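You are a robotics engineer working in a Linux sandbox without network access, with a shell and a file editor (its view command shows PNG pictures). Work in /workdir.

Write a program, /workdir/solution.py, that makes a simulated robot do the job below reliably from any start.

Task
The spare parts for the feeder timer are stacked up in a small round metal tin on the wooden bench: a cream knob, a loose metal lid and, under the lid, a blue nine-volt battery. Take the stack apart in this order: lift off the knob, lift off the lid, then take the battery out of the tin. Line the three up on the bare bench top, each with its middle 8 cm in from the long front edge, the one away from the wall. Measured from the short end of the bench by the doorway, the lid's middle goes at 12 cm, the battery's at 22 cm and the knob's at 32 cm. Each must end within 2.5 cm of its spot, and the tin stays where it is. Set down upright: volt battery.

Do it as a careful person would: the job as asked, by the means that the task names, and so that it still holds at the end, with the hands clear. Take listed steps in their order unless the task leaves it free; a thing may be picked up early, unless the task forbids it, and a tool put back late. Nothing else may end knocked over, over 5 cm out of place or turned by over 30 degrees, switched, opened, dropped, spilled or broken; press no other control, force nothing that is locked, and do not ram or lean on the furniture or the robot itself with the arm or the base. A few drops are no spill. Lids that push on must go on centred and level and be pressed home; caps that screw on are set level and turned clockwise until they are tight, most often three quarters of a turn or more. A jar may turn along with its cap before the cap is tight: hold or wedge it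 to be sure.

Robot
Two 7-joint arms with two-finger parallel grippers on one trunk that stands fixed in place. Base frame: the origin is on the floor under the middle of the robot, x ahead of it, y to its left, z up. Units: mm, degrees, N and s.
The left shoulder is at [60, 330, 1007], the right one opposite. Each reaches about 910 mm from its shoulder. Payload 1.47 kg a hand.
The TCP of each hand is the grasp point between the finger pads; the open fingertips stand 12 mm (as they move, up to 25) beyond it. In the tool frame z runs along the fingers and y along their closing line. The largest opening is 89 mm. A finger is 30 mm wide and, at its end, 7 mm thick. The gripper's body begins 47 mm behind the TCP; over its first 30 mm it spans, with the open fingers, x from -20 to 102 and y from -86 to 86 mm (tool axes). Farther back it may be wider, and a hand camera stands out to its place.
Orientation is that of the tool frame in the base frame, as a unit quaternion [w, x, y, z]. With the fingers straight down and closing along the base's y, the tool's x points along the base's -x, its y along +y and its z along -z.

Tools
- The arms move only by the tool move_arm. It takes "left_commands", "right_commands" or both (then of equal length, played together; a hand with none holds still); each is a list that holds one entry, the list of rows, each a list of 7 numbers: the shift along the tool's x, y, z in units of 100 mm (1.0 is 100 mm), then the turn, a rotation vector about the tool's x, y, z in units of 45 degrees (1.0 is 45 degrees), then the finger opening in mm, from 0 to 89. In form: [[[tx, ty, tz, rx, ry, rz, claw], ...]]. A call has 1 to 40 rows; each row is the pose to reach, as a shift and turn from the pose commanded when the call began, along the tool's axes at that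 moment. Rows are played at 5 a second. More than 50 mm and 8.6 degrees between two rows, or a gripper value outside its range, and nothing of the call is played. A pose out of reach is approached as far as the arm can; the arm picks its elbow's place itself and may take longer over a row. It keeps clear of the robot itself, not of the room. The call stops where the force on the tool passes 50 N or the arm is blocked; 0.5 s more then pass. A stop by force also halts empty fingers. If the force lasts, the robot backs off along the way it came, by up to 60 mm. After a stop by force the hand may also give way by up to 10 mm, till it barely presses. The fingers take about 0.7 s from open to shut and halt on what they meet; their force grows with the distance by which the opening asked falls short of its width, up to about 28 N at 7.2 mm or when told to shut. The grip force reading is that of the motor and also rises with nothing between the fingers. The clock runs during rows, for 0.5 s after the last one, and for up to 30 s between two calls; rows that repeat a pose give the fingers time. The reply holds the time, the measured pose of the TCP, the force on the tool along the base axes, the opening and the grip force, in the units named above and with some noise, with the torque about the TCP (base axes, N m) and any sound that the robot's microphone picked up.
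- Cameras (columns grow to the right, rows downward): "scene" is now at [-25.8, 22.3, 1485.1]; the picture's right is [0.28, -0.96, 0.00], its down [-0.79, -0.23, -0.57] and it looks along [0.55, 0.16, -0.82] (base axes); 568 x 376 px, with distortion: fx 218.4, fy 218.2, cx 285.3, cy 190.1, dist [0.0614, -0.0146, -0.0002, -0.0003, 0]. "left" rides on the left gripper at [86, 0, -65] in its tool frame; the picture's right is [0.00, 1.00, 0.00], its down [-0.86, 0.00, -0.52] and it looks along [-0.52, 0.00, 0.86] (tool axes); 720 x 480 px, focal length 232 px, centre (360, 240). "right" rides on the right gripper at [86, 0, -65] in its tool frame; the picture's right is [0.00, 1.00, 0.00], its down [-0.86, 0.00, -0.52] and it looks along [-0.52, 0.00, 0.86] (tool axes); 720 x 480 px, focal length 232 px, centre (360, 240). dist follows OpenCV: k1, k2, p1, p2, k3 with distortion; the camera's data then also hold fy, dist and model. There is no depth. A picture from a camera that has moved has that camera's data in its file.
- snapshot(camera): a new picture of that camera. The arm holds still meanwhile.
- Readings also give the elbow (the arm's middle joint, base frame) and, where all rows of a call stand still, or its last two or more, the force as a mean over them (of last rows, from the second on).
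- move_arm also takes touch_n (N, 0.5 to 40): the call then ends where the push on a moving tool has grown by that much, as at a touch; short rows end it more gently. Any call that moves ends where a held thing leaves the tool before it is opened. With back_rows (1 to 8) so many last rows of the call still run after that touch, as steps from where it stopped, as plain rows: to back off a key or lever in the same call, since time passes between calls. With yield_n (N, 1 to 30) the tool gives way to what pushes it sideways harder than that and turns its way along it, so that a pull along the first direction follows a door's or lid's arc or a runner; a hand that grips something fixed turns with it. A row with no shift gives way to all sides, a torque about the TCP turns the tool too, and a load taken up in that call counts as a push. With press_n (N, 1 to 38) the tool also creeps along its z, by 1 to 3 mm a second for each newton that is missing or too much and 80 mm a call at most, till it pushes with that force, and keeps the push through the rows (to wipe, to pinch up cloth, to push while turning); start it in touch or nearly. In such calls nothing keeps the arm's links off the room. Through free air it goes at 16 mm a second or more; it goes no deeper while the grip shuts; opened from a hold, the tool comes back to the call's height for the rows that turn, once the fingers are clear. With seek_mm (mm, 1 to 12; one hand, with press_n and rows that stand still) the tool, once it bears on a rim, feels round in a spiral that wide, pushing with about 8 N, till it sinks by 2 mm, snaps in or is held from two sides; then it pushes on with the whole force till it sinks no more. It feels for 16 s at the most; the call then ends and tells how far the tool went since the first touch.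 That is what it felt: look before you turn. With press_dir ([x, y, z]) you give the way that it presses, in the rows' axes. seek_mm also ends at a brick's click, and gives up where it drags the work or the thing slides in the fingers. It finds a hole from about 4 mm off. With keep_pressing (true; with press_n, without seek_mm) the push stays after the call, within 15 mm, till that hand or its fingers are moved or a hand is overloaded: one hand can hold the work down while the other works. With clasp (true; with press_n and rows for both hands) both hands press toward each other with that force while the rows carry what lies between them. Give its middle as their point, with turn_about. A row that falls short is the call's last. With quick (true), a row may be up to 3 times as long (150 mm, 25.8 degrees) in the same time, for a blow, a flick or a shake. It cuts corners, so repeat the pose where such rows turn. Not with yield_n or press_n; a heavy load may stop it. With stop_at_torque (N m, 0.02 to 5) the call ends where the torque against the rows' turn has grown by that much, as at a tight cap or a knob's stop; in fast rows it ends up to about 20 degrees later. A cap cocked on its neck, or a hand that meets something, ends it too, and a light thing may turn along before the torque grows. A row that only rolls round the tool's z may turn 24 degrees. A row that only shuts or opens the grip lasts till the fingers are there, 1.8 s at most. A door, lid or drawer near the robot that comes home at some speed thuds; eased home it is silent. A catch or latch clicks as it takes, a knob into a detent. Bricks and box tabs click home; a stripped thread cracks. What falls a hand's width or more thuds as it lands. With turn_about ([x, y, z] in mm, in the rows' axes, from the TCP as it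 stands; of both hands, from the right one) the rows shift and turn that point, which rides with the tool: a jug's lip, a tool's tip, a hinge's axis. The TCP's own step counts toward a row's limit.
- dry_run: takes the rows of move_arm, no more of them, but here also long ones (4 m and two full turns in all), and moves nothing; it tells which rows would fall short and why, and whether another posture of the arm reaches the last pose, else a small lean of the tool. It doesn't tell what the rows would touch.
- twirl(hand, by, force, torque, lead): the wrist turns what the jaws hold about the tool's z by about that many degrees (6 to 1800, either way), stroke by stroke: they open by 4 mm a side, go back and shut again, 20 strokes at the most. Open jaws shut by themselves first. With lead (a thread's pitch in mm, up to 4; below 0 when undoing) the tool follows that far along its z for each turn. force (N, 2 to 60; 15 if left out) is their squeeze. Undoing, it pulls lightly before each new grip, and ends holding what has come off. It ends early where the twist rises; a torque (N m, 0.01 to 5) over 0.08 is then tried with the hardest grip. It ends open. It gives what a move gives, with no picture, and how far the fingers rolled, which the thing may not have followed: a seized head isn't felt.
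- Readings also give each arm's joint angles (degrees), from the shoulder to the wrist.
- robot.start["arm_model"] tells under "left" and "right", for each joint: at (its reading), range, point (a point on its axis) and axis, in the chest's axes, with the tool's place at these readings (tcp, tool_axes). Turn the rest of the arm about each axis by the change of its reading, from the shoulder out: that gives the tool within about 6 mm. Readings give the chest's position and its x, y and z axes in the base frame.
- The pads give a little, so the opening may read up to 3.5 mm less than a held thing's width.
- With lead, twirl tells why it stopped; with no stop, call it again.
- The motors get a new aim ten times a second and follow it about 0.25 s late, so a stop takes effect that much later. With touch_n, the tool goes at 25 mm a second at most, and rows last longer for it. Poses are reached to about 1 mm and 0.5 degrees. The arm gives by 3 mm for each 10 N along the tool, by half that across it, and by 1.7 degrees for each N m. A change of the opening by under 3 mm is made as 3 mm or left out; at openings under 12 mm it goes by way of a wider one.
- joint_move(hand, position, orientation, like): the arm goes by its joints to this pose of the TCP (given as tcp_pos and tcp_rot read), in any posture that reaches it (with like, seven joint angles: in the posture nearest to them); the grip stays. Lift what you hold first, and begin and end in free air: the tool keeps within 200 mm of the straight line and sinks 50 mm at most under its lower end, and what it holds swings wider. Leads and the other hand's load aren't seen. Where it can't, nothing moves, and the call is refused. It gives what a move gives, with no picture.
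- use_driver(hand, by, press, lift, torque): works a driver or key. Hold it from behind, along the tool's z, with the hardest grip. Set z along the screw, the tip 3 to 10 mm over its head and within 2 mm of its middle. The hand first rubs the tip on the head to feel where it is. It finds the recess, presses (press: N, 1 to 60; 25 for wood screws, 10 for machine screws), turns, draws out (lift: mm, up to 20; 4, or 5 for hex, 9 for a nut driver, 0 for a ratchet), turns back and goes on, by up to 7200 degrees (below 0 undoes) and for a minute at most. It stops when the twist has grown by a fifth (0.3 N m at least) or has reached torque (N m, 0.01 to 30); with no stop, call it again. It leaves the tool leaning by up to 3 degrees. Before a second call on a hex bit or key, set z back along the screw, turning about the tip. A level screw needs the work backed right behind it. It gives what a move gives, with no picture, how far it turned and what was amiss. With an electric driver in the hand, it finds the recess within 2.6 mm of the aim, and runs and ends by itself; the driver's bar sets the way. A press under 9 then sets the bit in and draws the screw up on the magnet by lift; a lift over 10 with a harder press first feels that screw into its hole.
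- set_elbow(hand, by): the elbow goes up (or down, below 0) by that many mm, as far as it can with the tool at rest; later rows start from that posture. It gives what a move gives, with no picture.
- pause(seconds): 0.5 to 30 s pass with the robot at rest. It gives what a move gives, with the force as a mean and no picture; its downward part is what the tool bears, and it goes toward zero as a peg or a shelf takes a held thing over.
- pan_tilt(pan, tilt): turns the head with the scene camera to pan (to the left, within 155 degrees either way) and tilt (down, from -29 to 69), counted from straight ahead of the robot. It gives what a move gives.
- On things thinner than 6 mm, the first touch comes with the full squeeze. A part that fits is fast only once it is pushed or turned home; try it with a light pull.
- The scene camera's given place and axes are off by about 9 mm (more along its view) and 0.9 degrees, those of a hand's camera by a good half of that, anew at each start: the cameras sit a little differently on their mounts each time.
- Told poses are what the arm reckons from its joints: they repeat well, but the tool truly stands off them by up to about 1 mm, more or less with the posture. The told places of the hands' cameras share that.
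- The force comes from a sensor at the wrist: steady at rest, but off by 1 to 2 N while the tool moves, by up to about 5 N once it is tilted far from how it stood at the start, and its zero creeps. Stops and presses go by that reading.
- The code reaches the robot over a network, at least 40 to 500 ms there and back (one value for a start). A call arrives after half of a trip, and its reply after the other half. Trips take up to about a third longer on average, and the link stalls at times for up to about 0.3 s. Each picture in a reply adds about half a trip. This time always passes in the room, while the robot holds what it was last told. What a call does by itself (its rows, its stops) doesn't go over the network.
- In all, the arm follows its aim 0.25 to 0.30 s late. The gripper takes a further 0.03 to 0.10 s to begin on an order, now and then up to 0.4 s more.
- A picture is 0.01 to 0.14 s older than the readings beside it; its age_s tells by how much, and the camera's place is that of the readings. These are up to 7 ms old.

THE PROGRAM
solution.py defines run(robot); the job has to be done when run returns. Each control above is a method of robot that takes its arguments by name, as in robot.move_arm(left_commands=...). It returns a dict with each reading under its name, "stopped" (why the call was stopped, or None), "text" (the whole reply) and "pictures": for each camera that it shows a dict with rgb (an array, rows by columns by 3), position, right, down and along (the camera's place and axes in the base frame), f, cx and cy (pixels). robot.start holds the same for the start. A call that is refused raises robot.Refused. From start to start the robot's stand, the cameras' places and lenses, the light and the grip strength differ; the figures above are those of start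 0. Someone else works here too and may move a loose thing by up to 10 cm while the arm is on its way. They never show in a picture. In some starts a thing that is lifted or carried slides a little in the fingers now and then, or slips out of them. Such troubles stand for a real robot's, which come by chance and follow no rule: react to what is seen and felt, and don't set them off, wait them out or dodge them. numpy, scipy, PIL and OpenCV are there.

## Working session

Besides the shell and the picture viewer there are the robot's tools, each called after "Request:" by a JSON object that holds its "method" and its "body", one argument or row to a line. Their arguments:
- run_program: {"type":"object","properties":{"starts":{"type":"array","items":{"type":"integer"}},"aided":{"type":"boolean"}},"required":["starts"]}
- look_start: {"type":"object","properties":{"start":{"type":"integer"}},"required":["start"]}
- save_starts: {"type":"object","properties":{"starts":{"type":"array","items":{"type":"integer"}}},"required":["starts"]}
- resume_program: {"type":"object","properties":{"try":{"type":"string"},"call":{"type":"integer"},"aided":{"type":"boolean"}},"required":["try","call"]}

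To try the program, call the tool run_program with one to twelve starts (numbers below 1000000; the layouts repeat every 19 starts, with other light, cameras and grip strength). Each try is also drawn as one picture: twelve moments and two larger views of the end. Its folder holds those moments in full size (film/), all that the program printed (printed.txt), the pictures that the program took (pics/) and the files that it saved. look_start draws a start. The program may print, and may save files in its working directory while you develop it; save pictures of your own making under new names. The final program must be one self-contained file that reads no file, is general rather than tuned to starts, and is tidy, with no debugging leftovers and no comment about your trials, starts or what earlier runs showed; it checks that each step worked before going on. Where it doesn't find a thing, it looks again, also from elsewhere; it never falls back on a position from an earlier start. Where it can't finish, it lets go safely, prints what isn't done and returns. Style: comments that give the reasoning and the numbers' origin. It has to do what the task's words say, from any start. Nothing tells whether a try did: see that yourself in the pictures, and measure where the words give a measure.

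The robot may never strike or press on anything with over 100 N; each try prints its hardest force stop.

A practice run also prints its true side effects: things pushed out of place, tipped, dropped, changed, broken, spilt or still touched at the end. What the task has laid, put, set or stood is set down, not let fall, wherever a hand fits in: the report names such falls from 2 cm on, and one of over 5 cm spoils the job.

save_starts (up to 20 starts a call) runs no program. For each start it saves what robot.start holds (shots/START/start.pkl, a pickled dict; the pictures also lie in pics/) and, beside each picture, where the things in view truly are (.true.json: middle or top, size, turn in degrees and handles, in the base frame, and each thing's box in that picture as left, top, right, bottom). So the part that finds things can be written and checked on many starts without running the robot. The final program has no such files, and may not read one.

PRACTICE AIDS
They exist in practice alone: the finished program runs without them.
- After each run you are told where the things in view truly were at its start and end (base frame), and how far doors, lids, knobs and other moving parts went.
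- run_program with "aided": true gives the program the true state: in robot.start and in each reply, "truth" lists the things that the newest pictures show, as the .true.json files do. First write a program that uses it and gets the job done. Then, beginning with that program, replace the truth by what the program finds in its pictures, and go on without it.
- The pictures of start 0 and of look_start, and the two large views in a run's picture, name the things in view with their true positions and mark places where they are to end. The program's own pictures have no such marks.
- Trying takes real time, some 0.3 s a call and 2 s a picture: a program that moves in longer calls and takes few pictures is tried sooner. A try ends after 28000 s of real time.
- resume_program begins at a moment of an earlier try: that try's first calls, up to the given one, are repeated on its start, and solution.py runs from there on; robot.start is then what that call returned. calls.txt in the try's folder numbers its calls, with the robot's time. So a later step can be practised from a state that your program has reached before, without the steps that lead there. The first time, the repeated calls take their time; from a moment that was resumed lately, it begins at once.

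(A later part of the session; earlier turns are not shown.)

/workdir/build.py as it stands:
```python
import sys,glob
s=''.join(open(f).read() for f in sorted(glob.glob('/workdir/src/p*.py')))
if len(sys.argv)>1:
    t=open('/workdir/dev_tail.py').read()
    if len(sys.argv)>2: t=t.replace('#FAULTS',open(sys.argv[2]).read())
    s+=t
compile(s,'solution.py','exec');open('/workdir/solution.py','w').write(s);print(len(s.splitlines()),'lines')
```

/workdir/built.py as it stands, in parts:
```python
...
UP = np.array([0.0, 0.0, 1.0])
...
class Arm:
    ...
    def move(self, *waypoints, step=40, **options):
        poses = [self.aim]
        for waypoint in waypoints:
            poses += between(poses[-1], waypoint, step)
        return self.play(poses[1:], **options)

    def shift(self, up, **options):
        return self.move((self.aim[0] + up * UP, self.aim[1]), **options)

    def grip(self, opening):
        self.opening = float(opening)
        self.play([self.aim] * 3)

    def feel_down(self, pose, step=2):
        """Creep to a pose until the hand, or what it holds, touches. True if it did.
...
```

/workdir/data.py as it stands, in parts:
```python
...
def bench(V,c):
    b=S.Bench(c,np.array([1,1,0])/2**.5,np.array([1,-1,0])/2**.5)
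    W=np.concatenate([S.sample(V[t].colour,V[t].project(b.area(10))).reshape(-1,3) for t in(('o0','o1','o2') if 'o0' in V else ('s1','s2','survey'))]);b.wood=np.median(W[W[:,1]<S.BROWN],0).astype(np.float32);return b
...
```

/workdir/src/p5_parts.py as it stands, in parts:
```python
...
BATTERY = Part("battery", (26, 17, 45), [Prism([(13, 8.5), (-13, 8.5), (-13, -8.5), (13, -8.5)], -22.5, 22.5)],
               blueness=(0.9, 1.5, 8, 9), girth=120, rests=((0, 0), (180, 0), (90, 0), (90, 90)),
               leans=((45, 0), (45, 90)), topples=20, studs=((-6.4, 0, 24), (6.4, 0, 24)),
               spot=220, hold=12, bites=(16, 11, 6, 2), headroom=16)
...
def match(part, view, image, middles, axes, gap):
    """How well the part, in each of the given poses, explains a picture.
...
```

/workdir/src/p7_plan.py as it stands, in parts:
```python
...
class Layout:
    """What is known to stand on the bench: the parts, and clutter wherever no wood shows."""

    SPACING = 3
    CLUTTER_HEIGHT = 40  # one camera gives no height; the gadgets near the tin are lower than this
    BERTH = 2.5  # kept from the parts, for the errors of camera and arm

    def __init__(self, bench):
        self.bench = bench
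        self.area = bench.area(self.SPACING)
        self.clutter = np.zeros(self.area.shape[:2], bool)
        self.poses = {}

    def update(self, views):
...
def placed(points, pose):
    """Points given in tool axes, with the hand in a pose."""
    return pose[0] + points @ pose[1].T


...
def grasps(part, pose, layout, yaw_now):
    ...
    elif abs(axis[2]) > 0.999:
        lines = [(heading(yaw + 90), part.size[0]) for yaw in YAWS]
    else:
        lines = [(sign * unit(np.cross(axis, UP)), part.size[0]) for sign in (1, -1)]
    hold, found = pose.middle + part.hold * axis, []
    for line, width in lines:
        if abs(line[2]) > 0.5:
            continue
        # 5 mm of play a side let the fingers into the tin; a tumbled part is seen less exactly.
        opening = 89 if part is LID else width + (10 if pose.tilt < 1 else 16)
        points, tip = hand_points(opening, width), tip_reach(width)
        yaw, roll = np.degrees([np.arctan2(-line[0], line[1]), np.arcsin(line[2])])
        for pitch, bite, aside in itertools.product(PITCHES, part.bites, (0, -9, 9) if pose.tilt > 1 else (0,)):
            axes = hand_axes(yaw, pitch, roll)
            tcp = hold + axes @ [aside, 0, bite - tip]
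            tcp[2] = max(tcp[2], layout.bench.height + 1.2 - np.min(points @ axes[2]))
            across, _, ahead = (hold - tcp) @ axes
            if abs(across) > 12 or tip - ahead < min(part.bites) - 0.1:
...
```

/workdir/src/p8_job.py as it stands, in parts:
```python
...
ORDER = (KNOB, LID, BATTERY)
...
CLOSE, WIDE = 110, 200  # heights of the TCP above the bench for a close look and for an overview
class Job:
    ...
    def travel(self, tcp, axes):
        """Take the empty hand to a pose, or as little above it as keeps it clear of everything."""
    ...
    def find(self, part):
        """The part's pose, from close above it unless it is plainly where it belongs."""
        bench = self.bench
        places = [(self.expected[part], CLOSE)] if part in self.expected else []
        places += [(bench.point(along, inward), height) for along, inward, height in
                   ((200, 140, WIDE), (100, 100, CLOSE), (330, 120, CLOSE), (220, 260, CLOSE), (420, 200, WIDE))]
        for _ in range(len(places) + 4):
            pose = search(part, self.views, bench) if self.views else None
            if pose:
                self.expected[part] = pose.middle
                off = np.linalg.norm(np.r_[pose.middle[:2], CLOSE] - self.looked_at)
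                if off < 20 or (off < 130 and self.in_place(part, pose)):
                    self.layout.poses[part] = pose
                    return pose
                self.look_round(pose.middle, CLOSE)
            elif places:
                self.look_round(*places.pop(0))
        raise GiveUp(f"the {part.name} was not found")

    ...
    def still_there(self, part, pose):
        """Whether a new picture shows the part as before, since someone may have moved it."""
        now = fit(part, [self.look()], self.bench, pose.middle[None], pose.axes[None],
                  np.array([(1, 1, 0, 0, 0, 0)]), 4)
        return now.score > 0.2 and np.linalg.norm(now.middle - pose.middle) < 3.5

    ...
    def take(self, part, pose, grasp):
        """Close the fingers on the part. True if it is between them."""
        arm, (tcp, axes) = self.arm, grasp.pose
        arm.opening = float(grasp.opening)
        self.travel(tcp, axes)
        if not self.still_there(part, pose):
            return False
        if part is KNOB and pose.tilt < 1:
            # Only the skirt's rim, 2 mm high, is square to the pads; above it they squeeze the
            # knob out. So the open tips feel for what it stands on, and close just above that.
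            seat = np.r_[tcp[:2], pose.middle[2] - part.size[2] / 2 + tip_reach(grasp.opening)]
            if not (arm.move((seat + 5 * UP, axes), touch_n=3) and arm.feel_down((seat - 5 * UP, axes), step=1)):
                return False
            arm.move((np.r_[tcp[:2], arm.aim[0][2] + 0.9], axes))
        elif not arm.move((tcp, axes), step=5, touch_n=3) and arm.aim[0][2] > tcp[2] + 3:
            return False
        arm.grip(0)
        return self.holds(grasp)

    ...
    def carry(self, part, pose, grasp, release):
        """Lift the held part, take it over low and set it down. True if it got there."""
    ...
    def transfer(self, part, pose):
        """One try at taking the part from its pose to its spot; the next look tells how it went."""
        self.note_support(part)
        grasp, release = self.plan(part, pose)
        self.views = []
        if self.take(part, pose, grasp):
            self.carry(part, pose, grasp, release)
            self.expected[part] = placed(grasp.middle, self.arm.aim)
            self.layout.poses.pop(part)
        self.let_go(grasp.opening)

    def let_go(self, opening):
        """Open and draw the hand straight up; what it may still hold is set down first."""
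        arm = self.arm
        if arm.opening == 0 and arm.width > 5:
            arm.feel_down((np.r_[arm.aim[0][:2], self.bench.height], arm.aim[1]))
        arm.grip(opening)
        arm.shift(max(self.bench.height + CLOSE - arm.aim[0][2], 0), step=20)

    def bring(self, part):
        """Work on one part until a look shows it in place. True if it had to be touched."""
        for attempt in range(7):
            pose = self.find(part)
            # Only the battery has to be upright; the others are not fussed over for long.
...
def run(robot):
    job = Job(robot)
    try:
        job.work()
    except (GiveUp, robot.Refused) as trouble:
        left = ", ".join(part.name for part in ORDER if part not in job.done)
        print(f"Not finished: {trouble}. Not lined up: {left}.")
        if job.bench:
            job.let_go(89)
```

Request:
{"method": "run_program", "body": {
  "starts": [26],
  "aided": true
}}

```text
start 26: the program ran to its end; ended at 221 s after 137 calls; force stops 0; side effects: none; picture: runs/007_start26/film.png
truly, at the start (base frame, mm): cream guitar knob middle [622.0, -14.0, 939.0], turned 45.0 degrees; archery bench top [1110.0, 304.0, 880.0], turned 45.0 degrees; split shot tin lid middle [622.0, -14.0, 925.0], turned 45.0 degrees; split shot tin middle [622.0, -14.0, 895.0], turned 45.0 degrees; grain scale tare button middle [499.0, -156.0, 902.0], slid to -0.0 (shut 0.0, open 3.0); grain scale power button middle [552.0, -103.0, 902.0], slid to -0.0 (shut 0.0, open 3.0); grain scale middle [559.0, -163.0, 889.0], turned -135.0 degrees; feeder run time dial middle [659.0, -228.0, 915.0], turned to 0.0 degrees (shut 0.0, open 180.0); feeder spinner plate middle [735.0, -255.0, 997.0], turned to 0.0 degrees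 (shut 0.0, open 360.0)
truly, at the end (base frame, mm): cream guitar knob middle [602.0, 132.0, 887.0], turned 44.0 degrees; split shot tin lid middle [460.0, -7.0, 886.0], turned 45.0 degrees; blue nine volt battery middle [532.0, 63.0, 902.0], turned 45.0 degrees; split shot tin middle [622.0, -14.0, 895.0], turned 45.0 degrees; grain scale power button middle [552.0, -103.0, 902.0], slid to -0.0 (shut 0.0, open 3.0); red memory card middle [713.0, 139.0, 881.0], turned -125.0 degrees; grain scale tare button middle [499.0, -156.0, 902.0], slid to -0.0 (shut 0.0, open 3.0); grain scale middle [559.0, -163.0, 889.0], turned -135.0 degrees; blue memory card middle [766.0, 178.0, 881.0], turned -145.0 degrees; game feeder timer test button middle [713.0, -176.0, 910.0], slid to -0.0 (shut 0.0, open 3.0); card viewer middle [841.0, 63.0, 898.0], turned -135.0 degrees; feeder run time dial middle [659.0, -228.0, 915.0], turned to 0.0 degrees (shut 0.0, open 180.0); feeder spinner plate middle [735.0, -255.0, 997.0], turned to 0.0 degrees (shut 0.0, open 360.0); game feeder timer middle [735.0, -255.0, 930.0], turned -135.0 degrees; fan light switch middle [644.0, -605.0, 1195.0], turned to -0.0 degrees (shut 0.0, open 50.0); box call paddle middle [882.0, 330.0, 919.0], turned to 0.0 degrees (shut 0.0, open 46.0)
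truly, parts that move: grain scale tare button slides from 0 (shut) to 3 (open) mm: -0 at the start, -0 to -0 on the way, -0 at the end; grain scale power button slides from 0 (shut) to 3 (open) mm: -0 at the start, -0 to -0 on the way, -0 at the end; feeder run time dial turns from 0 (shut) to 180 (open) degrees: 0 at the start, 0 to 0 on the way, 0 at the end; feeder spinner plate turns from 0 (shut) to 360 (open) degrees: 0 at the start, 0 to 0 on the way, 0 at the end; fan light switch turns from 0 (shut) to 50 (open) degrees: -0 at the start, -0 to -0 on the way, -0 at the end; game feeder timer test button slides from 0 (shut) to 3 (open) mm: -0 at the start, -0 to -0 on the way, -0 at the end; card viewer erase button slides from 0 (shut) to 3 (open) mm: -0 at the start, -0 to -0 on the way, -0 at the end; card viewer next button slides from 0 (shut) to 3 (open) mm: -0 at the start, -0 to -0 on the way, -0 at the end
K L B moved miss B slipout@103 lost B
```

```bash
cd /workdir && cut -c1-210 runs/007_start26/trace.txt | sed 's/stopped in row/row/; s/(left hand): the force on the tool changed by as much as was asked.*/TOUCH/' | awk '!/snap/ || NR>95' | head -150
```

```text
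  1 mv 7  [279.8, -379.9, 1169.0] [0.  0.  0.1] w 88.9 0.0 Fz -0.2 t 2.0 []
  2 mv 2  [399.3, 190.5, 1149.5] [-0.1  0.2 -0. ] w 88.9 0.1 Fz -0.3 t 3.0 []
  4 mv 5  [400.8, -0.4, 1150.6] [0.1 0.1 0. ] w 44.8 0.0 Fz 0.1 t 4.8 []
measure_mount [ 1.4  7.1 -1.3] cpu 0.4
find_bench (array([309.7, -31.8, 880. ]), np.float64(45.0)) cpu 0.1
  6 mv 7  [549.9, 11.3, 1080.8] [45.  -0.3  0.1] w 88.9 0.0 Fz 0.4 t 8.2 []
  8 mv 15  [550.1, 10.4, 1080.0] [150.2  -0.   -0.1] w 88.9 0.1 Fz 0.4 t 11.9 []
  10 mv 15  [550.0, 10.7, 1080.2] [254.9   0.    0.3] w 88.9 0.1 Fz 0.1 t 15.6 []
  12 mv 20  [531.0, 49.6, 1001.9] [112.4   0.1  -0.1] w 31.5 0.1 Fz 0.0 t 20.8 []
  13 mv 9  [521.6, 67.1, 964.3] [45.  0.  0.] w 31.5 0.0 Fz 0.3 t 23.2 []
  14 mv 2 4 [522.3, 67.9, 919.5] [45.2  0.   0. ] w 31.5 0.2 Fz 0.2 t 25.6 []
  15 mv 18 2 [522.2, 66.9, 905.2] [45.2  0.   0. ] w 31.5 0.1 Fz 0.7 t 28.1 ['row 10 TOUCH
  16 mv 11 2 [522.2, 66.9, 905.2] [45.2  0.   0. ] w 31.5 0.1 Fz 0.3 t 29.1 ['row 2 TOUCH
find_bench (array([317.9, -34.6, 880.7]), np.float64(44.5)) cpu 0.1
search knob [620.9 -15.8 941.8] tilt 0 score 0.60 err [-1.1 -1.8  2.8] true tilt 0 cpu 2.5
  17 mv 7  [619.7, -16.0, 991.6] [44.7  0.  -0.1] w 88.9 0.2 Fz -0.3 t 34.6 []
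  19 mv 16  [620.5, -16.2, 991.6] [149.9   0.1   0.1] w 88.9 0.0 Fz 0.5 t 38.5 []
  21 mv 16  [620.9, -15.6, 990.5] [254.9   0.1   0.1] w 88.9 0.0 Fz 0.4 t 42.5 []
search knob [622.4 -14.4 940.4] tilt 0 score 0.90 err [ 0.4 -0.4  1.4] true tilt 0 cpu 2.6
find knob [622.4 -14.4 940.4] tilt 0 score 0.90 err [ 0.4 -0.4  1.4] true tilt 0 cpu 5.2
search lid [622.  -14.2 925.9] tilt 0 score 0.88 err [ 0.  -0.2  0.9] true tilt 0 cpu 1.4
plan ('cost 32', array([622.4, -14.4, 959.3]), array([255.,   0.,   0.]), 'mid', array([-0. ,  0. , 18.8]), 'to', array([602.2, 132.6, 907. ]), array([255.,   0.,   0.])) cpu 0.1
  25 mv 2  [622.0, -14.8, 974.6] [254.9   0.1  -0.1] w 31.9 0.1 Fz 0.0 t 49.1 []
recheck [-2.2  1.1  0. ] score 0.56
still_there True cpu 0.1
  27 mv 1 3 [621.9, -15.2, 962.2] [254.8   0.1  -0.1] w 31.9 0.0 Fz 0.1 t 50.4 []
  28 mv 10 2 [622.1, -14.6, 957.0] [254.9   0.1  -0.1] w 31.9 0.0 Fz 1.1 t 52.5 ['row 8 TOUCH
  29 mv 5 2 [622.6, -15.0, 956.8] [254.9   0.1  -0.1] w 31.9 0.4 Fz 0.9 t 53.8 ['row 3 TOUCH
  30 mv 1  [622.1, -13.6, 957.8] [254.9   0.1  -0.1] w 31.9 0.0 Fz -0.1 t 54.6 []
  31 mv 3  [622.1, -13.7, 957.8] [255.4   0.1  -0.1] w 23.6 28.1 Fz -0.2 t 56.0 []
take True cpu 0.1
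  32 mv 2  [622.0, -13.7, 969.5] [255.4   0.1  -0.1] w 23.6 28.2 Fz 0.1 t 57.0 []
  33 mv 13  [602.8, 132.3, 913.9] [254.9   0.    0. ] w 23.6 27.6 Fz -0.1 t 60.2 []
  34 mv 10 2 [602.2, 132.4, 905.8] [254.9   0.    0. ] w 23.6 27.5 Fz 0.0 t 62.2 ['row 7 TOUCH
  35 mv 6 2 [602.2, 132.3, 905.8] [254.9   0.    0. ] w 23.6 27.9 Fz 0.1 t 63.3 ['row 3 TOUCH
carry True cpu 0.0
  36 mv 13 2 [602.2, 132.3, 905.8] [254.9   0.    0. ] w 23.6 27.9 Fz 0.0 t 64.3 ['row 3 TOUCH
  37 mv 13 2 [602.2, 132.3, 905.8] [254.9   0.    0. ] w 23.6 27.9 Fz 0.1 t 65.5 ['row 3 TOUCH
  38 mv 3  [602.2, 132.2, 905.8] [254.9   0.    0. ] w 32.3 0.0 Fz -0.4 t 66.9 []
  39 mv 5  [602.2, 133.3, 991.0] [254.9   0.    0. ] w 32.3 0.1 Fz -0.1 t 68.5 []
  40 mv 2  [602.0, 132.8, 990.8] [254.9   0.    0. ] w 88.9 0.1 Fz 0.1 t 69.9 []
  42 mv 15  [602.3, 132.7, 990.9] [150.2  -0.1   0.3] w 88.9 0.0 Fz -0.1 t 73.6 []
  44 mv 16  [602.0, 132.1, 990.4] [45.1  0.3 -0. ] w 88.9 0.2 Fz 0.0 t 77.5 []
search knob [602.2 132.1 889.8] tilt 0 score 0.97 err [0.2 0.1 2.8] true tilt 0 cpu 2.5
find knob [602.2 132.1 889.8] tilt 0 score 0.97 err [0.2 0.1 2.8] true tilt 0 cpu 2.6
search lid [621.3 -14.3 925.6] tilt 0 score 0.58 err [-1.7 -0.3  0.6] true tilt 0 cpu 1.3
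  46 mv 5  [621.2, -14.8, 991.4] [45.  -0.2 -0.2] w 88.9 0.2 Fz 0.0 t 83.2 []
  48 mv 15  [621.7, -14.1, 990.8] [150.2   0.2  -0.1] w 88.9 0.0 Fz 0.0 t 86.9 []
  50 mv 15  [621.4, -13.7, 990.9] [255.2  -0.1   0.2] w 88.9 0.0 Fz -0.3 t 90.7 []
search lid [621.9 -14.  925.8] tilt 0 score 0.88 err [-1.1  0.   0.8] true tilt 0 cpu 1.3
find lid [621.9 -14.  925.8] tilt 0 score 0.88 err [-1.1  0.   0.8] true tilt 0 cpu 2.7
plan ('cost 33', array([621.9, -14. , 940.4]), array([255.,   0.,   0.]), 'mid', array([ 0. ,  0. , 14.6]), 'to', array([459.6,  -7.5, 901.8]), array([255.,   0.,   0.])) cpu 0.1
  54 mv 3  [621.3, -14.2, 941.1] [254.9  -0.3   0.4] w 88.9 0.1 Fz 0.1 t 93.5 []
recheck [ 0.3 -0.4  0. ] score 0.67
still_there True cpu 0.1
  56 mv 1 3 [622.3, -14.4, 940.1] [255.    0.3  -0.4] w 88.9 0.0 Fz -0.4 t 94.5 []
  57 mv 3  [622.3, -14.4, 940.6] [255.    0.3  -0.4] w 65.7 28.2 Fz -0.3 t 96.1 []
take True cpu 0.1
  58 mv 3  [621.9, -13.6, 965.4] [254.9   0.3  -0.4] w 65.7 27.8 Fz -0.1 t 97.3 []
  59 mv 14  [459.8, -7.5, 913.6] [255.   -0.2   0. ] w 65.7 27.7 Fz -0.2 t 100.7 []
  60 mv 12 2 [459.9, -7.5, 901.9] [255.    0.1  -0.1] w 65.7 27.8 Fz 0.1 t 102.8 ['row 8 TOUCH
  61 mv 7 2 [459.9, -7.5, 901.8] [255.    0.1  -0.1] w 65.7 27.6 Fz -0.3 t 103.9 ['row 3 TOUCH
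carry True cpu 0.0
  62 mv 11 2 [459.9, -7.4, 901.8] [255.   -0.1  -0.1] w 65.7 28.2 Fz -0.3 t 104.9 ['row 2 TOUCH
  63 mv 11 2 [460.0, -7.3, 901.8] [255.   -0.1  -0.1] w 65.7 27.6 Fz -0.2 t 106.0 ['row 3 TOUCH
  64 mv 3  [460.0, -7.3, 901.9] [255.   -0.1  -0.1] w 88.5 0.1 Fz -0.2 t 107.5 []
  65 mv 5  [459.9, -6.6, 990.6] [255.   -0.1   0.1] w 88.5 0.0 Fz 0.0 t 109.1 []
  66 mv 2  [459.5, -7.9, 990.4] [255.    0.    0.2] w 88.9 0.0 Fz -0.1 t 110.1 []
  68 mv 16  [459.2, -7.7, 990.4] [149.7   0.    0. ] w 88.5 0.0 Fz -0.4 t 114.0 []
  70 mv 15  [459.8, -6.9, 990.7] [45.  -0.1 -0. ] w 88.9 0.0 Fz -0.2 t 117.7 []
search lid [459.5  -7.3 886.9] tilt 0 score 0.89 err [-0.5 -0.3  0.9] true tilt 0 cpu 1.3
find lid [459.5  -7.3 886.9] tilt 0 score 0.89 err [-0.5 -0.3  0.9] true tilt 0 cpu 1.3
search battery None cpu 0.0
  72 mv 5  [558.7, 6.0, 1080.3] [45.2  0.  -0.1] w 88.9 0.0 Fz -0.3 t 120.9 []
  74 mv 15  [558.4, 5.1, 1080.7] [150.1  -0.   -0.1] w 88.5 0.2 Fz 0.3 t 124.7 []
  75 snap ([602.0, 132.0, 887.0], 44.0, 0) ([460.0, -7.0, 886.0], 45.0, 0) ([622.0, -14.0, 906.0], 45.0, 0) ([622.0, -14.0, 895.0], 45.0, 0)
  76 mv 15  [559.2, 5.9, 1080.7] [255.2  -0.3   0. ] w 88.5 0.2 Fz 0.3 t 128.4 []
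  77 snap ([602.0, 132.0, 887.0], 44.0, 0) ([460.0, -7.0, 886.0], 45.0, 0) ([622.0, -14.0, 906.0], 45.0, 0) ([622.0, -14.0, 895.0], 45.0, 0)
search battery [622.3 -14.8 908. ] tilt 0 score 0.75 err [ 0.3 -0.8  2. ] true tilt 0 cpu 1.6
  78 mv 4  [622.4, -14.4, 990.1] [255.   -0.1  -0.1] w 88.5 0.1 Fz -0.3 t 131.6 []
  79 snap ([602.0, 132.0, 887.0], 44.0, 0) ([460.0, -7.0, 886.0], 45.0, 0) ([622.0, -14.0, 906.0], 45.0, 0) ([622.0, -14.0, 895.0], 45.0, 0)
  80 mv 16  [622.4, -14.9, 990.6] [149.9   0.1  -0. ] w 88.5 0.1 Fz -0.1 t 135.5 []
  81 snap ([602.0, 132.0, 887.0], 44.0, 0) ([460.0, -7.0, 886.0], 45.0, 0) ([622.0, -14.0, 906.0], 45.0, 0) ([622.0, -14.0, 895.0], 45.0, 0)
  82 mv 15  [622.2, -15.5, 991.7] [44.7 -0.1 -0. ] w 88.9 0.0 Fz 0.1 t 139.3 []
  83 snap ([602.0, 132.0, 887.0], 44.0, 0) ([460.0, -7.0, 886.0], 45.0, 0) ([622.0, -14.0, 906.0], 45.0, 0) ([622.0, -14.0, 895.0], 45.0, 0)
search battery [621.6 -13.2 908.9] tilt 0 score 0.54 err [-0.4  0.8  2.9] true tilt 0 cpu 1.7
find battery [621.6 -13.2 908.9] tilt 0 score 0.54 err [-0.4  0.8  2.9] true tilt 0 cpu 3.5
search tin [621.7 -14.2 896.1] tilt 0 score 0.82 err [-0.3 -0.2  1.1] true tilt 0 cpu 1.0
plan ('cost 29', array([621.6, -13.2, 939.9]), array([52.8,  0. ,  0. ]), 'mid', array([ 0.,  0., 31.]), 'to', array([530.9,  62.5, 934.2]), array([45.,  0.,  0.])) cpu 0.1
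  86 mv 3  [621.5, -12.7, 974.2] [52.6 -0.1 -0.2] w 26.2 0.1 Fz 0.2 t 144.0 []
  87 snap ([602.0, 132.0, 887.0], 44.0, 0) ([460.0, -7.0, 886.0], 45.0, 0) ([622.0, -14.0, 906.0], 45.0, 0) ([622.0, -14.0, 895.0], 45.0, 0)
recheck [-2.6 -2.9  0. ] score 0.24
still_there False cpu 0.1
take False cpu 0.1
  88 mv 3  [621.5, -12.7, 974.0] [52.6  0.   0. ] w 26.2 0.0 Fz 0.1 t 145.3 []
  89 mv 1  [621.4, -13.0, 990.4] [52.6  0.   0. ] w 26.2 0.1 Fz -0.1 t 146.2 []
  90 mv 3  [621.5, -13.3, 990.8] [45.  0.  0.] w 88.9 0.0 Fz 0.2 t 148.0 []
  91 snap ([602.0, 132.0, 887.0], 44.0, 0) ([460.0, -7.0, 886.0], 45.0, 0) ([622.0, -14.0, 906.0], 45.0, 0) ([622.0, -14.0, 895.0], 45.0, 0)
  92 mv 15  [621.4, -13.3, 990.8] [150.2  -0.1  -0.1] w 88.9 0.1 Fz -0.3 t 151.7 []
  93 snap ([602.0, 132.0, 887.0], 44.0, 0) ([460.0, -7.0, 886.0], 45.0, 0) ([622.0, -14.0, 906.0], 45.0, 0) ([622.0, -14.0, 895.0], 45.0, 0)
  94 mv 15  [621.4, -13.1, 990.4] [255.    0.1   0.1] w 88.9 0.0 Fz -0.1 t 155.4 []
  95 snap ([602.0, 132.0, 887.0], 44.0, 0) ([460.0, -7.0, 886.0], 45.0, 0) ([622.0, -14.0, 906.0], 45.0, 0) ([622.0, -14.0, 895.0], 45.0, 0)
search battery [621.4 -13.5 907.4] tilt 0 score 0.56 err [-0.6  0.5  1.4] true tilt 0 cpu 1.6
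find battery [621.4 -13.5 907.4] tilt 0 score 0.56 err [-0.6  0.5  1.4] true tilt 0 cpu 1.7
search tin [621.7 -14.2 895.5] tilt 0 score 0.82 err [-0.3 -0.2  0.5] true tilt 0 cpu 1.0
plan ('cost 29', array([621.4, -13.5, 938.4]), array([227.8,   0. ,   0. ]), 'mid', array([ 0.,  0., 31.]), 'to', array([530.9,  62.5, 934.2]), array([225.,   0.,   0.])) cpu 0.1
  98 mv 5  [621.9, -13.1, 972.0] [227.6   0.   -0.1] w 27.0 0.1 Fz 0.3 t 160.5 []
  99 snap ([602.0, 132.0, 887.0], 44.0, 0) ([460.0, -7.0, 886.0], 45.0, 0) ([622.0, -14.0, 906.0], 45.0, 0) ([622.0, -14.0, 895.0], 45.0, 0)
recheck [ 0.7 -1.1  0. ] score 0.92
still_there True cpu 0.1
  100 mv 7 3 [621.5, -13.5, 938.4] [227.8   0.   -0.1] w 27.0 0.0 Fz 0.0 t 162.7 []
  101 mv 3  [621.3, -13.4, 938.1] [227.8   0.   -0.1] w 17.1 27.6 Fz 0.2 t 164.3 []
take True cpu 0.1
  102 mv 5  [621.3, -14.1, 983.0] [227.9   0.    0. ] w 17.1 27.9 Fz -0.4 t 166.1 []
  103 mv 9  [544.2, 50.2, 950.7] [225.6   0.1   0.2] w 0.0 22.2 Fz -0.3 t 168.2 ['row 8 (left hand): the held thing left the tool; the commanded pose is now the measured one']
carry False cpu 0.0
  104 mv 3  [544.2, 50.3, 950.7] [225.6   0.1   0.2] w 27.0 0.1 Fz -0.2 t 169.6 []
  105 mv 2  [544.0, 51.2, 990.5] [225.6   0.1   0.2] w 27.0 0.1 Fz 0.0 t 170.6 []
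  106 mv 5  [543.9, 49.6, 990.7] [255.2   0.1   0.2] w 88.9 0.0 Fz 0.0 t 172.8 []
  107 snap ([602.0, 132.0, 887.0], 44.0, 0) ([460.0, -7.0, 886.0], 45.0, 0) ([578.0, 23.0, 902.0], 47.0, 0) ([622.0, -14.0, 895.0], 45.0, 0)
  108 mv 16  [544.4, 49.9, 990.1] [149.7  -0.1   0.1] w 88.9 0.1 Fz -0.1 t 176.7 []
  109 snap ([602.0, 132.0, 887.0], 44.0, 0) ([460.0, -7.0, 886.0], 45.0, 0) ([578.0, 23.0, 902.0], 47.0, 0) ([622.0, -14.0, 895.0], 45.0, 0)
  110 mv 15  [544.1, 49.7, 991.1] [44.9  0.   0. ] w 88.9 0.0 Fz -0.1 t 180.4 []
  111 snap ([602.0, 132.0, 887.0], 44.0, 0) ([460.0, -7.0, 886.0], 45.0, 0) ([578.0, 23.0, 902.0], 47.0, 0) ([622.0, -14.0, 895.0], 45.0, 0)
search battery [578.4  22.1 903.4] tilt 0 score 0.81 err [ 0.4 -0.9  1.4] true tilt 0 cpu 1.4
  112 mv 3  [579.1, 21.9, 990.6] [45.1 -0.1  0.1] w 88.9 0.0 Fz 0.2 t 183.2 []
  113 snap ([602.0, 132.0, 887.0], 44.0, 0) ([460.0, -7.0, 886.0], 45.0, 0) ([578.0, 23.0, 902.0], 47.0, 0) ([622.0, -14.0, 895.0], 45.0, 0)
  114 mv 15  [578.3, 22.6, 990.8] [150.    0.1  -0. ] w 88.9 0.0 Fz -0.2 t 186.9 []
  115 snap ([602.0, 132.0, 887.0], 44.0, 0) ([460.0, -7.0, 886.0], 45.0, 0) ([578.0, 23.0, 902.0], 47.0, 0) ([622.0, -14.0, 895.0], 45.0, 0)
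  116 mv 16  [577.9, 21.9, 990.7] [255.   -0.1   0.1] w 88.9 0.1 Fz 0.1 t 190.8 []
  117 snap ([602.0, 132.0, 887.0], 44.0, 0) ([460.0, -7.0, 886.0], 45.0, 0) ([578.0, 23.0, 902.0], 47.0, 0) ([622.0, -14.0, 895.0], 45.0, 0)
search battery [576.8  22.1 902.2] tilt 0 score 0.59 err [-1.2 -0.9  0.2] true tilt 0 cpu 1.5
find battery [576.8  22.1 902.2] tilt 0 score 0.59 err [-1.2 -0.9  0.2] true tilt 0 cpu 3.1
search tin [621.6 -14.9 895.4] tilt 0 score 0.79 err [-0.4 -0.9  0.4] true tilt 0 cpu 0.9
plan ('cost 9', array([576.8,  22.1, 923.2]), array([228.,   0.,   0.]), 'mid', array([ 0., -0., 21.]), 'to', array([530.9,  62.5, 924.2]), array([225.,   0.,   0.])) cpu 0.1
  120 mv 5  [576.7, 22.8, 966.9] [227.9  -0.1  -0. ] w 27.0 0.1 Fz -0.1 t 195.7 []
  121 snap ([602.0, 132.0, 887.0], 44.0, 0) ([460.0, -7.0, 886.0], 45.0, 0) ([578.0, 23.0, 902.0], 47.0, 0) ([622.0, -14.0, 895.0], 45.0, 0)
recheck [-0.5 -0.6  0. ] score 1.07
still_there True cpu 0.1
  122 mv 9 3 [576.6, 21.5, 923.1] [228.1  -0.1  -0. ] w 27.0 0.0 Fz 0.3 t 198.2 []
  123 mv 3  [576.7, 22.7, 923.0] [228.1  -0.1  -0. ] w 17.1 27.6 Fz 0.0 t 199.6 []
take True cpu 0.1
  124 mv 2  [577.0, 23.1, 939.7] [228.2  -0.1  -0. ] w 17.1 28.5 Fz -0.6 t 200.6 []
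  125 mv 5  [531.3, 62.8, 941.1] [225.2  -0.1   0.2] w 17.1 27.7 Fz -0.7 t 202.3 []
  126 mv 15 2 [531.2, 62.4, 923.0] [225.2  -0.    0.1] w 17.1 28.2 Fz 0.2 t 205.1 ['row 12 TOUCH
  127 mv 6 2 [531.2, 62.3, 923.0] [224.7  -0.    0.1] w 17.1 27.9 Fz 0.0 t 206.2 ['row 3 TOUCH
carry True cpu 0.0
  128 mv 20 2 [531.1, 62.3, 923.0] [224.7  -0.    0.1] w 17.1 28.3 Fz 0.1 t 207.2 ['row 2 TOUCH
  129 mv 20 2 [531.1, 62.3, 923.0] [224.7  -0.    0.1] w 17.1 27.7 Fz -0.1 t 208.2 ['row 2 TOUCH
  130 mv 3  [531.1, 62.3, 923.0] [224.7  -0.    0.1] w 27.0 0.1 Fz -0.1 t 209.7 []
```

```bash
cd /workdir && python - <<'E'
s=open('/workdir/src/p8_job.py').read()
s=s.replace('''        return now.score > 0.2 and np.linalg.norm(now.middle - pose.middle) < 3.5''','''        return now.score > 0.05 and np.linalg.norm(now.middle - pose.middle) < 6  # bare wood scores under 0''')
s=s.replace('''        self.travel(tcp, axes)
        if not self.still_there''','''        self.travel(tcp + 30 * UP, axes)
        if not self.still_there''')
s=s.replace('''            if not (arm.move((seat + 5 * UP, axes), touch_n=3) and arm.feel_down((seat - 5 * UP, axes), step=1)):
                return False''','''            arm.move((seat + 4 * UP, axes), step=5, touch_n=3)
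            if not arm.feel_down((seat - 7 * UP, axes), step=1) or arm.aim[0][2] > seat[2] + 6:
                return False''')
s=s.replace('''        if self.take(part, pose, grasp):
            self.carry(part, pose, grasp, release)
            self.expected[part] = placed(grasp.middle, self.arm.aim)
            self.layout.poses.pop(part)
        self.let_go(grasp.opening)

    def let_go(self, opening):
        """Open and draw the hand straight up; what it may still hold is set down first."""
        arm = self.arm
        if arm.opening == 0 and arm.width > 5:
            arm.feel_down((np.r_[arm.aim[0][:2], self.bench.height], arm.aim[1]))
        arm.grip(opening)
        arm.shift(max(self.bench.height + CLOSE - arm.aim[0][2], 0), step=20)
''','''        if self.take(part, pose, grasp):
            if not self.carry(part, pose, grasp, release):
                self.lower_load()
            self.expected[part] = placed(grasp.middle, self.arm.aim)
            del self.layout.poses[part]
        self.let_go(grasp.opening)

    def lower_load(self):
        """Set down, where the hand is, whatever may still be in it."""
        tcp, axes = self.arm.aim
        if self.arm.opening == 0 and self.arm.width > 5:
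            self.arm.feel_down((np.r_[tcp[:2], self.bench.height], axes))

    def let_go(self, opening):
        """Open and draw the hand straight up."""
        self.arm.grip(opening)
        self.arm.shift(max(self.bench.height + CLOSE - self.arm.aim[0][2], 0), step=20)
''')
s=s.replace('''        if job.bench:
            job.let_go(89)''','''        if job.bench:
            job.lower_load()
            job.let_go(89)''')
s=s.replace('''                    self.layout.poses[part] = pose
                    return pose''','''                    self.layout.poses[part] = pose
                    for other in ORDER:  # those not seen yet are further down the stack
                        self.expected.setdefault(other, pose.middle)
                    return pose''')
open('/workdir/src/p8_job.py','w').write(s)
s=open('/workdir/src/p7_plan.py').read()
s=s.replace("# 5 mm of play a side","# 4 mm of play a side").replace("(10 if pose.tilt < 1 else 16)","(8 if part is BATTERY and pose.tilt < 1 else 11 if pose.tilt < 1 else 16)").replace("BERTH = 2.5","BERTH = 2")
open('/workdir/src/p7_plan.py','w').write(s)
E
python build.py dev
cat > rep.py <<'E'
import sys,glob,re
for d in sorted(glob.glob('/workdir/runs/%s_*'%sys.argv[1])):
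    print('==',d.split('/')[-1],open(d+'/printed.txt').read().strip()[-300:])
    for l in open(d+'/trace.txt'):
        if re.match(sys.argv[2] if len(sys.argv)>2 else r'find |plan|recheck',l): print('  ',re.sub(r'array|np.float64| cpu.*|\(|\)|\'','',l.strip())[:170])
E
```

```text
1136 lines
```

Request:
{"method": "run_program", "body": {
  "starts": [27,28,29,30,31],
  "aided": true
}}

```text
start 27: the program ran to its end; ended at 167 s after 91 calls; force stops 0; side effects: none; picture: runs/008_start27/film.png
truly, at the start (base frame, mm): cream guitar knob middle [658.0, 21.0, 939.0], turned 45.0 degrees; archery bench top [1146.0, 339.0, 880.0], turned 45.0 degrees; split shot tin lid middle [658.0, 21.0, 925.0], turned 45.0 degrees; blue nine volt battery middle [658.0, 21.0, 906.0], turned 45.0 degrees; split shot tin middle [658.0, 21.0, 895.0], turned 45.0 degrees; grain scale tare button middle [535.0, -120.0, 902.0], slid to -0.0 (shut 0.0, open 3.0); grain scale power button middle [587.0, -68.0, 902.0], slid to -0.0 (shut 0.0, open 3.0); grain scale middle [594.0, -127.0, 889.0], turned -135.0 degrees; feeder run time dial middle [694.0, -192.0, 915.0], turned to 0.0 degrees (shut 0.0, open 180.0)
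truly, at the end (base frame, mm): cream guitar knob middle [641.0, 169.0, 887.0], turned 45.0 degrees; split shot tin lid middle [500.0, 27.0, 886.0], turned 46.0 degrees; blue nine volt battery middle [570.0, 97.0, 902.0], turned 45.0 degrees; split shot tin middle [657.0, 22.0, 895.0], turned 45.0 degrees; grain scale power button middle [587.0, -68.0, 902.0], slid to -0.0 (shut 0.0, open 3.0); red memory card middle [749.0, 175.0, 881.0], turned -125.0 degrees; grain scale tare button middle [535.0, -120.0, 902.0], slid to -0.0 (shut 0.0, open 3.0); grain scale middle [594.0, -127.0, 889.0], turned -135.0 degrees; blue memory card middle [801.0, 213.0, 881.0], turned -145.0 degrees; game feeder timer test button middle [749.0, -141.0, 910.0], slid to -0.0 (shut 0.0, open 3.0); card viewer middle [877.0, 99.0, 898.0], turned -135.0 degrees; feeder run time dial middle [694.0, -192.0, 915.0], turned to 0.0 degrees (shut 0.0, open 180.0); feeder spinner plate middle [771.0, -219.0, 997.0], turned to 0.0 degrees (shut 0.0, open 360.0); game feeder timer middle [771.0, -219.0, 930.0], turned -135.0 degrees; box call paddle middle [917.0, 365.0, 919.0], turned to 0.0 degrees (shut 0.0, open 46.0)
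truly, parts that move: grain scale tare button slides from 0 (shut) to 3 (open) mm: -0 at the start, -0 to -0 on the way, -0 at the end; grain scale power button slides from 0 (shut) to 3 (open) mm: -0 at the start, -0 to -0 on the way, -0 at the end; feeder run time dial turns from 0 (shut) to 180 (open) degrees: 0 at the start, 0 to 0 on the way, 0 at the end; game feeder timer test button slides from 0 (shut) to 3 (open) mm: -0 at the start, -0 to -0 on the way, -0 at the end; card viewer erase button slides from 0 (shut) to 3 (open) mm: -0 at the start, -0 to -0 on the way, -0 at the end; feeder spinner plate turns from 0 (shut) to 360 (open) degrees: 0 at the start, 0 to 0 on the way, 0 at the end; card viewer next button slides from 0 (shut) to 3 (open) mm: -0 at the start, -0 to -0 on the way, -0 at the end; box call paddle turns from 0 (shut) to 46 (open) degrees: 0 at the start, 0 to 0 on the way, 0 at the end
K L B

start 28: the program ran to its end; ended at 169 s after 91 calls; force stops 0; side effects: none; picture: runs/008_start28/film.png
truly, at the start (base frame, mm): cream guitar knob middle [552.0, -14.0, 939.0], turned 45.0 degrees; archery bench top [1040.0, 304.0, 880.0], turned 45.0 degrees; split shot tin lid middle [552.0, -14.0, 925.0], turned 45.0 degrees; blue nine volt battery middle [552.0, -14.0, 906.0], turned 45.0 degrees; split shot tin middle [552.0, -14.0, 895.0], turned 45.0 degrees; grain scale tare button middle [428.0, -156.0, 902.0], slid to -0.0 (shut 0.0, open 3.0); grain scale power button middle [481.0, -103.0, 902.0], slid to -0.0 (shut 0.0, open 3.0); grain scale middle [488.0, -163.0, 889.0], turned -135.0 degrees; feeder run time dial middle [588.0, -228.0, 915.0], turned to 0.0 degrees (shut 0.0, open 180.0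); red memory card middle [642.0, 139.0, 881.0], turned -125.0 degrees; feeder spinner plate middle [665.0, -255.0, 997.0], turned to 0.0 degrees (shut 0.0, open 360.0); game feeder timer test button middle [643.0, -176.0, 910.0], slid to -0.0 (shut 0.0, open 3.0); blue memory card middle [695.0, 178.0, 881.0], turned -145.0 degrees; game feeder timer middle [665.0, -255.0, 930.0], turned -135.0 degrees; card viewer erase button middle [718.0, 53.0, 908.0], slid to -0.0 (shut 0.0, open 3.0); card viewer next button middle [750.0, 85.0, 908.0], slid to -0.0 (shut 0.0, open 3.0)
truly, at the end (base frame, mm): cream guitar knob middle [533.0, 135.0, 887.0], turned 44.0 degrees; archery bench top [1040.0, 304.0, 880.0], turned 45.0 degrees; split shot tin lid middle [392.0, -6.0, 886.0], turned 45.0 degrees; blue nine volt battery middle [462.0, 64.0, 902.0], turned 45.0 degrees; split shot tin middle [552.0, -14.0, 895.0], turned 45.0 degrees; grain scale power button middle [481.0, -103.0, 902.0], slid to -0.0 (shut 0.0, open 3.0); red memory card middle [642.0, 139.0, 881.0], turned -125.0 degrees; grain scale tare button middle [428.0, -156.0, 902.0], slid to -0.0 (shut 0.0, open 3.0); grain scale middle [488.0, -163.0, 889.0], turned -135.0 degrees; card viewer erase button middle [718.0, 53.0, 908.0], slid to -0.0 (shut 0.0, open 3.0); blue memory card middle [695.0, 178.0, 881.0], turned -145.0 degrees; card viewer next button middle [750.0, 85.0, 908.0], slid to -0.0 (shut 0.0, open 3.0); game feeder timer test button middle [643.0, -176.0, 910.0], slid to -0.0 (shut 0.0, open 3.0); card viewer middle [771.0, 63.0, 898.0], turned -135.0 degrees; feeder run time dial middle [588.0, -228.0, 915.0], turned to 0.0 degrees (shut 0.0, open 180.0); card viewer power button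 middle [781.0, 117.0, 908.0], slid to -0.0 (shut 0.0, open 3.0)
truly, parts that move: grain scale tare button slides from 0 (shut) to 3 (open) mm: -0 at the start, -0 to -0 on the way, -0 at the end; grain scale power button slides from 0 (shut) to 3 (open) mm: -0 at the start, -0 to -0 on the way, -0 at the end; feeder run time dial turns from 0 (shut) to 180 (open) degrees: 0 at the start, 0 to 0 on the way, 0 at the end; feeder spinner plate turns from 0 (shut) to 360 (open) degrees: 0 at the start, 0 to 0 on the way, 0 at the end; game feeder timer test button slides from 0 (shut) to 3 (open) mm: -0 at the start, -0 to -0 on the way, -0 at the end; card viewer erase button slides from 0 (shut) to 3 (open) mm: -0 at the start, -0 to -0 on the way, -0 at the end; card viewer next button slides from 0 (shut) to 3 (open) mm: -0 at the start, -0 to -0 on the way, -0 at the end; fan light switch turns from 0 (shut) to 50 (open) degrees: -0 at the start, -0 to -0 on the way, -0 at the end
K L B

start 29: the program ran to its end; ended at 176 s after 106 calls; force stops 0; side effects: none; picture: runs/008_start29/film.png
truly, at the start (base frame, mm): cream guitar knob middle [587.0, 21.0, 939.0], turned 45.0 degrees; archery bench top [1075.0, 339.0, 880.0], turned 45.0 degrees; split shot tin lid middle [587.0, 21.0, 925.0], turned 45.0 degrees; split shot tin middle [587.0, 21.0, 895.0], turned 45.0 degrees; grain scale tare button middle [464.0, -120.0, 902.0], slid to -0.0 (shut 0.0, open 3.0); grain scale power button middle [516.0, -68.0, 902.0], slid to -0.0 (shut 0.0, open 3.0); grain scale middle [523.0, -127.0, 889.0], turned -135.0 degrees; feeder run time dial middle [623.0, -192.0, 915.0], turned to 0.0 degrees (shut 0.0, open 180.0); feeder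 spinner plate middle [700.0, -219.0, 997.0], turned to 0.0 degrees (shut 0.0, open 360.0); game feeder timer test button middle [678.0, -141.0, 910.0], slid to -0.0 (shut 0.0, open 3.0); game feeder timer middle [700.0, -219.0, 930.0], turned -135.0 degrees
truly, at the end (base frame, mm): cream guitar knob middle [567.0, 171.0, 887.0], turned 45.0 degrees; split shot tin lid middle [426.0, 28.0, 886.0], turned 46.0 degrees; blue nine volt battery middle [496.0, 99.0, 902.0], turned 45.0 degrees; split shot tin middle [588.0, 28.0, 895.0], turned 44.0 degrees; grain scale power button middle [516.0, -68.0, 902.0], slid to -0.0 (shut 0.0, open 3.0); red memory card middle [678.0, 175.0, 881.0], turned -125.0 degrees; grain scale tare button middle [464.0, -120.0, 902.0], slid to -0.0 (shut 0.0, open 3.0); grain scale middle [523.0, -127.0, 889.0], turned -135.0 degrees; card viewer erase button middle [753.0, 88.0, 908.0], slid to -0.0 (shut 0.0, open 3.0); blue memory card middle [730.0, 213.0, 881.0], turned -145.0 degrees; card viewer next button middle [785.0, 120.0, 908.0], slid to -0.0 (shut 0.0, open 3.0); game feeder timer test button middle [678.0, -141.0, 910.0], slid to -0.0 (shut 0.0, open 3.0); card viewer middle [806.0, 99.0, 898.0], turned -135.0 degrees; feeder run time dial middle [623.0, -192.0, 915.0], turned to 0.0 degrees (shut 0.0, open 180.0); card viewer power button middle [817.0, 152.0, 908.0], slid to -0.0 (shut 0.0, open 3.0); feeder spinner plate middle [700.0, -219.0, 997.0], turned to 0.0 degrees (shut 0.0, open 360.0)
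truly, parts that move: grain scale tare button slides from 0 (shut) to 3 (open) mm: -0 at the start, -0 to -0 on the way, -0 at the end; grain scale power button slides from 0 (shut) to 3 (open) mm: -0 at the start, -0 to -0 on the way, -0 at the end; feeder run time dial turns from 0 (shut) to 180 (open) degrees: 0 at the start, 0 to 0 on the way, 0 at the end; feeder spinner plate turns from 0 (shut) to 360 (open) degrees: 0 at the start, 0 to 0 on the way, 0 at the end; game feeder timer test button slides from 0 (shut) to 3 (open) mm: -0 at the start, -0 to -0 on the way, -0 at the end; fan light switch turns from 0 (shut) to 50 (open) degrees: -0 at the start, -0 to -0 on the way, -0 at the end; card viewer erase button slides from 0 (shut) to 3 (open) mm: -0 at the start, -0 to -0 on the way, -0 at the end; card viewer next button slides from 0 (shut) to 3 (open) mm: -0 at the start, -0 to -0 on the way, -0 at the end
K L B slipout@80 lost B

start 30: the program ran to its end; ended at 212 s after 122 calls; force stops 0; side effects: none; picture: runs/008_start30/film.png
truly, at the start (base frame, mm): cream guitar knob middle [622.0, -14.0, 939.0], turned 45.0 degrees; archery bench top [1110.0, 304.0, 880.0], turned 45.0 degrees; split shot tin lid middle [622.0, -14.0, 925.0], turned 45.0 degrees; blue nine volt battery middle [622.0, -14.0, 906.0], turned 45.0 degrees; split shot tin middle [622.0, -14.0, 895.0], turned 45.0 degrees; grain scale tare button middle [499.0, -156.0, 902.0], slid to -0.0 (shut 0.0, open 3.0); grain scale power button middle [552.0, -103.0, 902.0], slid to -0.0 (shut 0.0, open 3.0); grain scale middle [559.0, -163.0, 889.0], turned -135.0 degrees; feeder run time dial middle [659.0, -227.0, 915.0], turned to 0.0 degrees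 (shut 0.0, open 180.0); feeder spinner plate middle [735.0, -255.0, 997.0], turned to 0.0 degrees (shut 0.0, open 360.0); red memory card middle [713.0, 139.0, 881.0], turned -125.0 degrees; game feeder timer test button middle [713.0, -176.0, 910.0], slid to -0.0 (shut 0.0, open 3.0); game feeder timer middle [735.0, -255.0, 930.0], turned -135.0 degrees
truly, at the end (base frame, mm): cream guitar knob middle [606.0, 134.0, 887.0], turned 46.0 degrees; archery bench top [1110.0, 304.0, 880.0], turned 45.0 degrees; split shot tin lid middle [464.0, -9.0, 886.0], turned 46.0 degrees; blue nine volt battery middle [535.0, 62.0, 902.0], turned 75.0 degrees; split shot tin middle [621.0, -13.0, 895.0], turned 42.0 degrees; grain scale power button middle [552.0, -103.0, 902.0], slid to -0.0 (shut 0.0, open 3.0); red memory card middle [713.0, 139.0, 881.0], turned -125.0 degrees; grain scale tare button middle [499.0, -156.0, 902.0], slid to -0.0 (shut 0.0, open 3.0); grain scale middle [559.0, -163.0, 889.0], turned -135.0 degrees; blue memory card middle [766.0, 178.0, 881.0], turned -145.0 degrees; game feeder timer test button middle [713.0, -176.0, 910.0], slid to -0.0 (shut 0.0, open 3.0); card viewer middle [841.0, 64.0, 898.0], turned -135.0 degrees; feeder run time dial middle [659.0, -227.0, 915.0], turned to 0.0 degrees (shut 0.0, open 180.0); feeder spinner plate middle [735.0, -255.0, 997.0], turned to 0.0 degrees (shut 0.0, open 360.0); game feeder timer middle [735.0, -255.0, 930.0], turned -135.0 degrees; fan light switch middle [645.0, -605.0, 1195.0], turned to -0.0 degrees (shut 0.0, open 50.0)
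truly, parts that move: grain scale tare button slides from 0 (shut) to 3 (open) mm: -0 at the start, -0 to -0 on the way, -0 at the end; grain scale power button slides from 0 (shut) to 3 (open) mm: -0 at the start, -0 to -0 on the way, -0 at the end; feeder run time dial turns from 0 (shut) to 180 (open) degrees: 0 at the start, 0 to 0 on the way, 0 at the end; feeder spinner plate turns from 0 (shut) to 360 (open) degrees: 0 at the start, 0 to 0 on the way, 0 at the end; game feeder timer test button slides from 0 (shut) to 3 (open) mm: -0 at the start, -0 to -0 on the way, -0 at the end; card viewer erase button slides from 0 (shut) to 3 (open) mm: -0 at the start, -0 to -0 on the way, -0 at the end; card viewer next button slides from 0 (shut) to 3 (open) mm: -0 at the start, -0 to -0 on the way, -0 at the end; card viewer power button slides from 0 (shut) to 3 (open) mm: -0 at the start, -0 to -0 on the way, -0 at the end
K L B slipout@81 lost B slipout@96 lost B

start 31: the program ran to its end; ended at 215 s after 103 calls; force stops 0; side effects: none; picture: runs/008_start31/film.png
truly, at the start (base frame, mm): cream guitar knob middle [658.0, 21.0, 939.0], turned 45.0 degrees; archery bench top [1146.0, 339.0, 880.0], turned 45.0 degrees; split shot tin lid middle [658.0, 21.0, 925.0], turned 45.0 degrees; split shot tin middle [658.0, 21.0, 895.0], turned 45.0 degrees; grain scale tare button middle [535.0, -120.0, 902.0], slid to -0.0 (shut 0.0, open 3.0); grain scale power button middle [587.0, -68.0, 902.0], slid to -0.0 (shut 0.0, open 3.0); grain scale middle [594.0, -127.0, 889.0], turned -135.0 degrees; feeder run time dial middle [694.0, -192.0, 915.0], turned to 0.0 degrees (shut 0.0, open 180.0)
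truly, at the end (base frame, mm): cream guitar knob middle [633.0, 170.0, 887.0], turned 30.0 degrees; split shot tin lid middle [492.0, 28.0, 886.0], turned 48.0 degrees; blue nine volt battery middle [564.0, 101.0, 902.0], turned 45.0 degrees; split shot tin middle [657.0, 21.0, 895.0], turned 45.0 degrees; grain scale power button middle [587.0, -68.0, 902.0], slid to -0.0 (shut 0.0, open 3.0); grain scale tare button middle [535.0, -120.0, 902.0], slid to -0.0 (shut 0.0, open 3.0); grain scale middle [594.0, -127.0, 889.0], turned -135.0 degrees; feeder run time dial middle [694.0, -192.0, 915.0], turned to 0.0 degrees (shut 0.0, open 180.0); red memory card middle [749.0, 175.0, 881.0], turned -125.0 degrees; game feeder timer test button middle [749.0, -141.0, 910.0], slid to -0.0 (shut 0.0, open 3.0); feeder spinner plate middle [771.0, -219.0, 997.0], turned to 0.0 degrees (shut 0.0, open 360.0); blue memory card middle [801.0, 213.0, 881.0], turned -145.0 degrees; game feeder timer middle [771.0, -219.0, 930.0], turned -135.0 degrees; card viewer middle [877.0, 99.0, 898.0], turned -135.0 degrees
truly, parts that move: grain scale tare button slides from 0 (shut) to 3 (open) mm: -0 at the start, -0 to -0 on the way, -0 at the end; grain scale power button slides from 0 (shut) to 3 (open) mm: -0 at the start, -0 to -0 on the way, -0 at the end; feeder run time dial turns from 0 (shut) to 180 (open) degrees: 0 at the start, 0 to 0 on the way, 0 at the end; game feeder timer test button slides from 0 (shut) to 3 (open) mm: -0 at the start, -0 to -0 on the way, -0 at the end; card viewer erase button slides from 0 (shut) to 3 (open) mm: -0 at the start, -0 to -0 on the way, -0 at the end; card viewer next button slides from 0 (shut) to 3 (open) mm: -0 at the start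, -0 to -0 on the way, -0 at the end; feeder spinner plate turns from 0 (shut) to 360 (open) degrees: 0 at the start, 0 to 0 on the way, 0 at the end; card viewer power button slides from 0 (shut) to 3 (open) mm: -0 at the start, -0 to -0 on the way, -0 at the end
K L B
```

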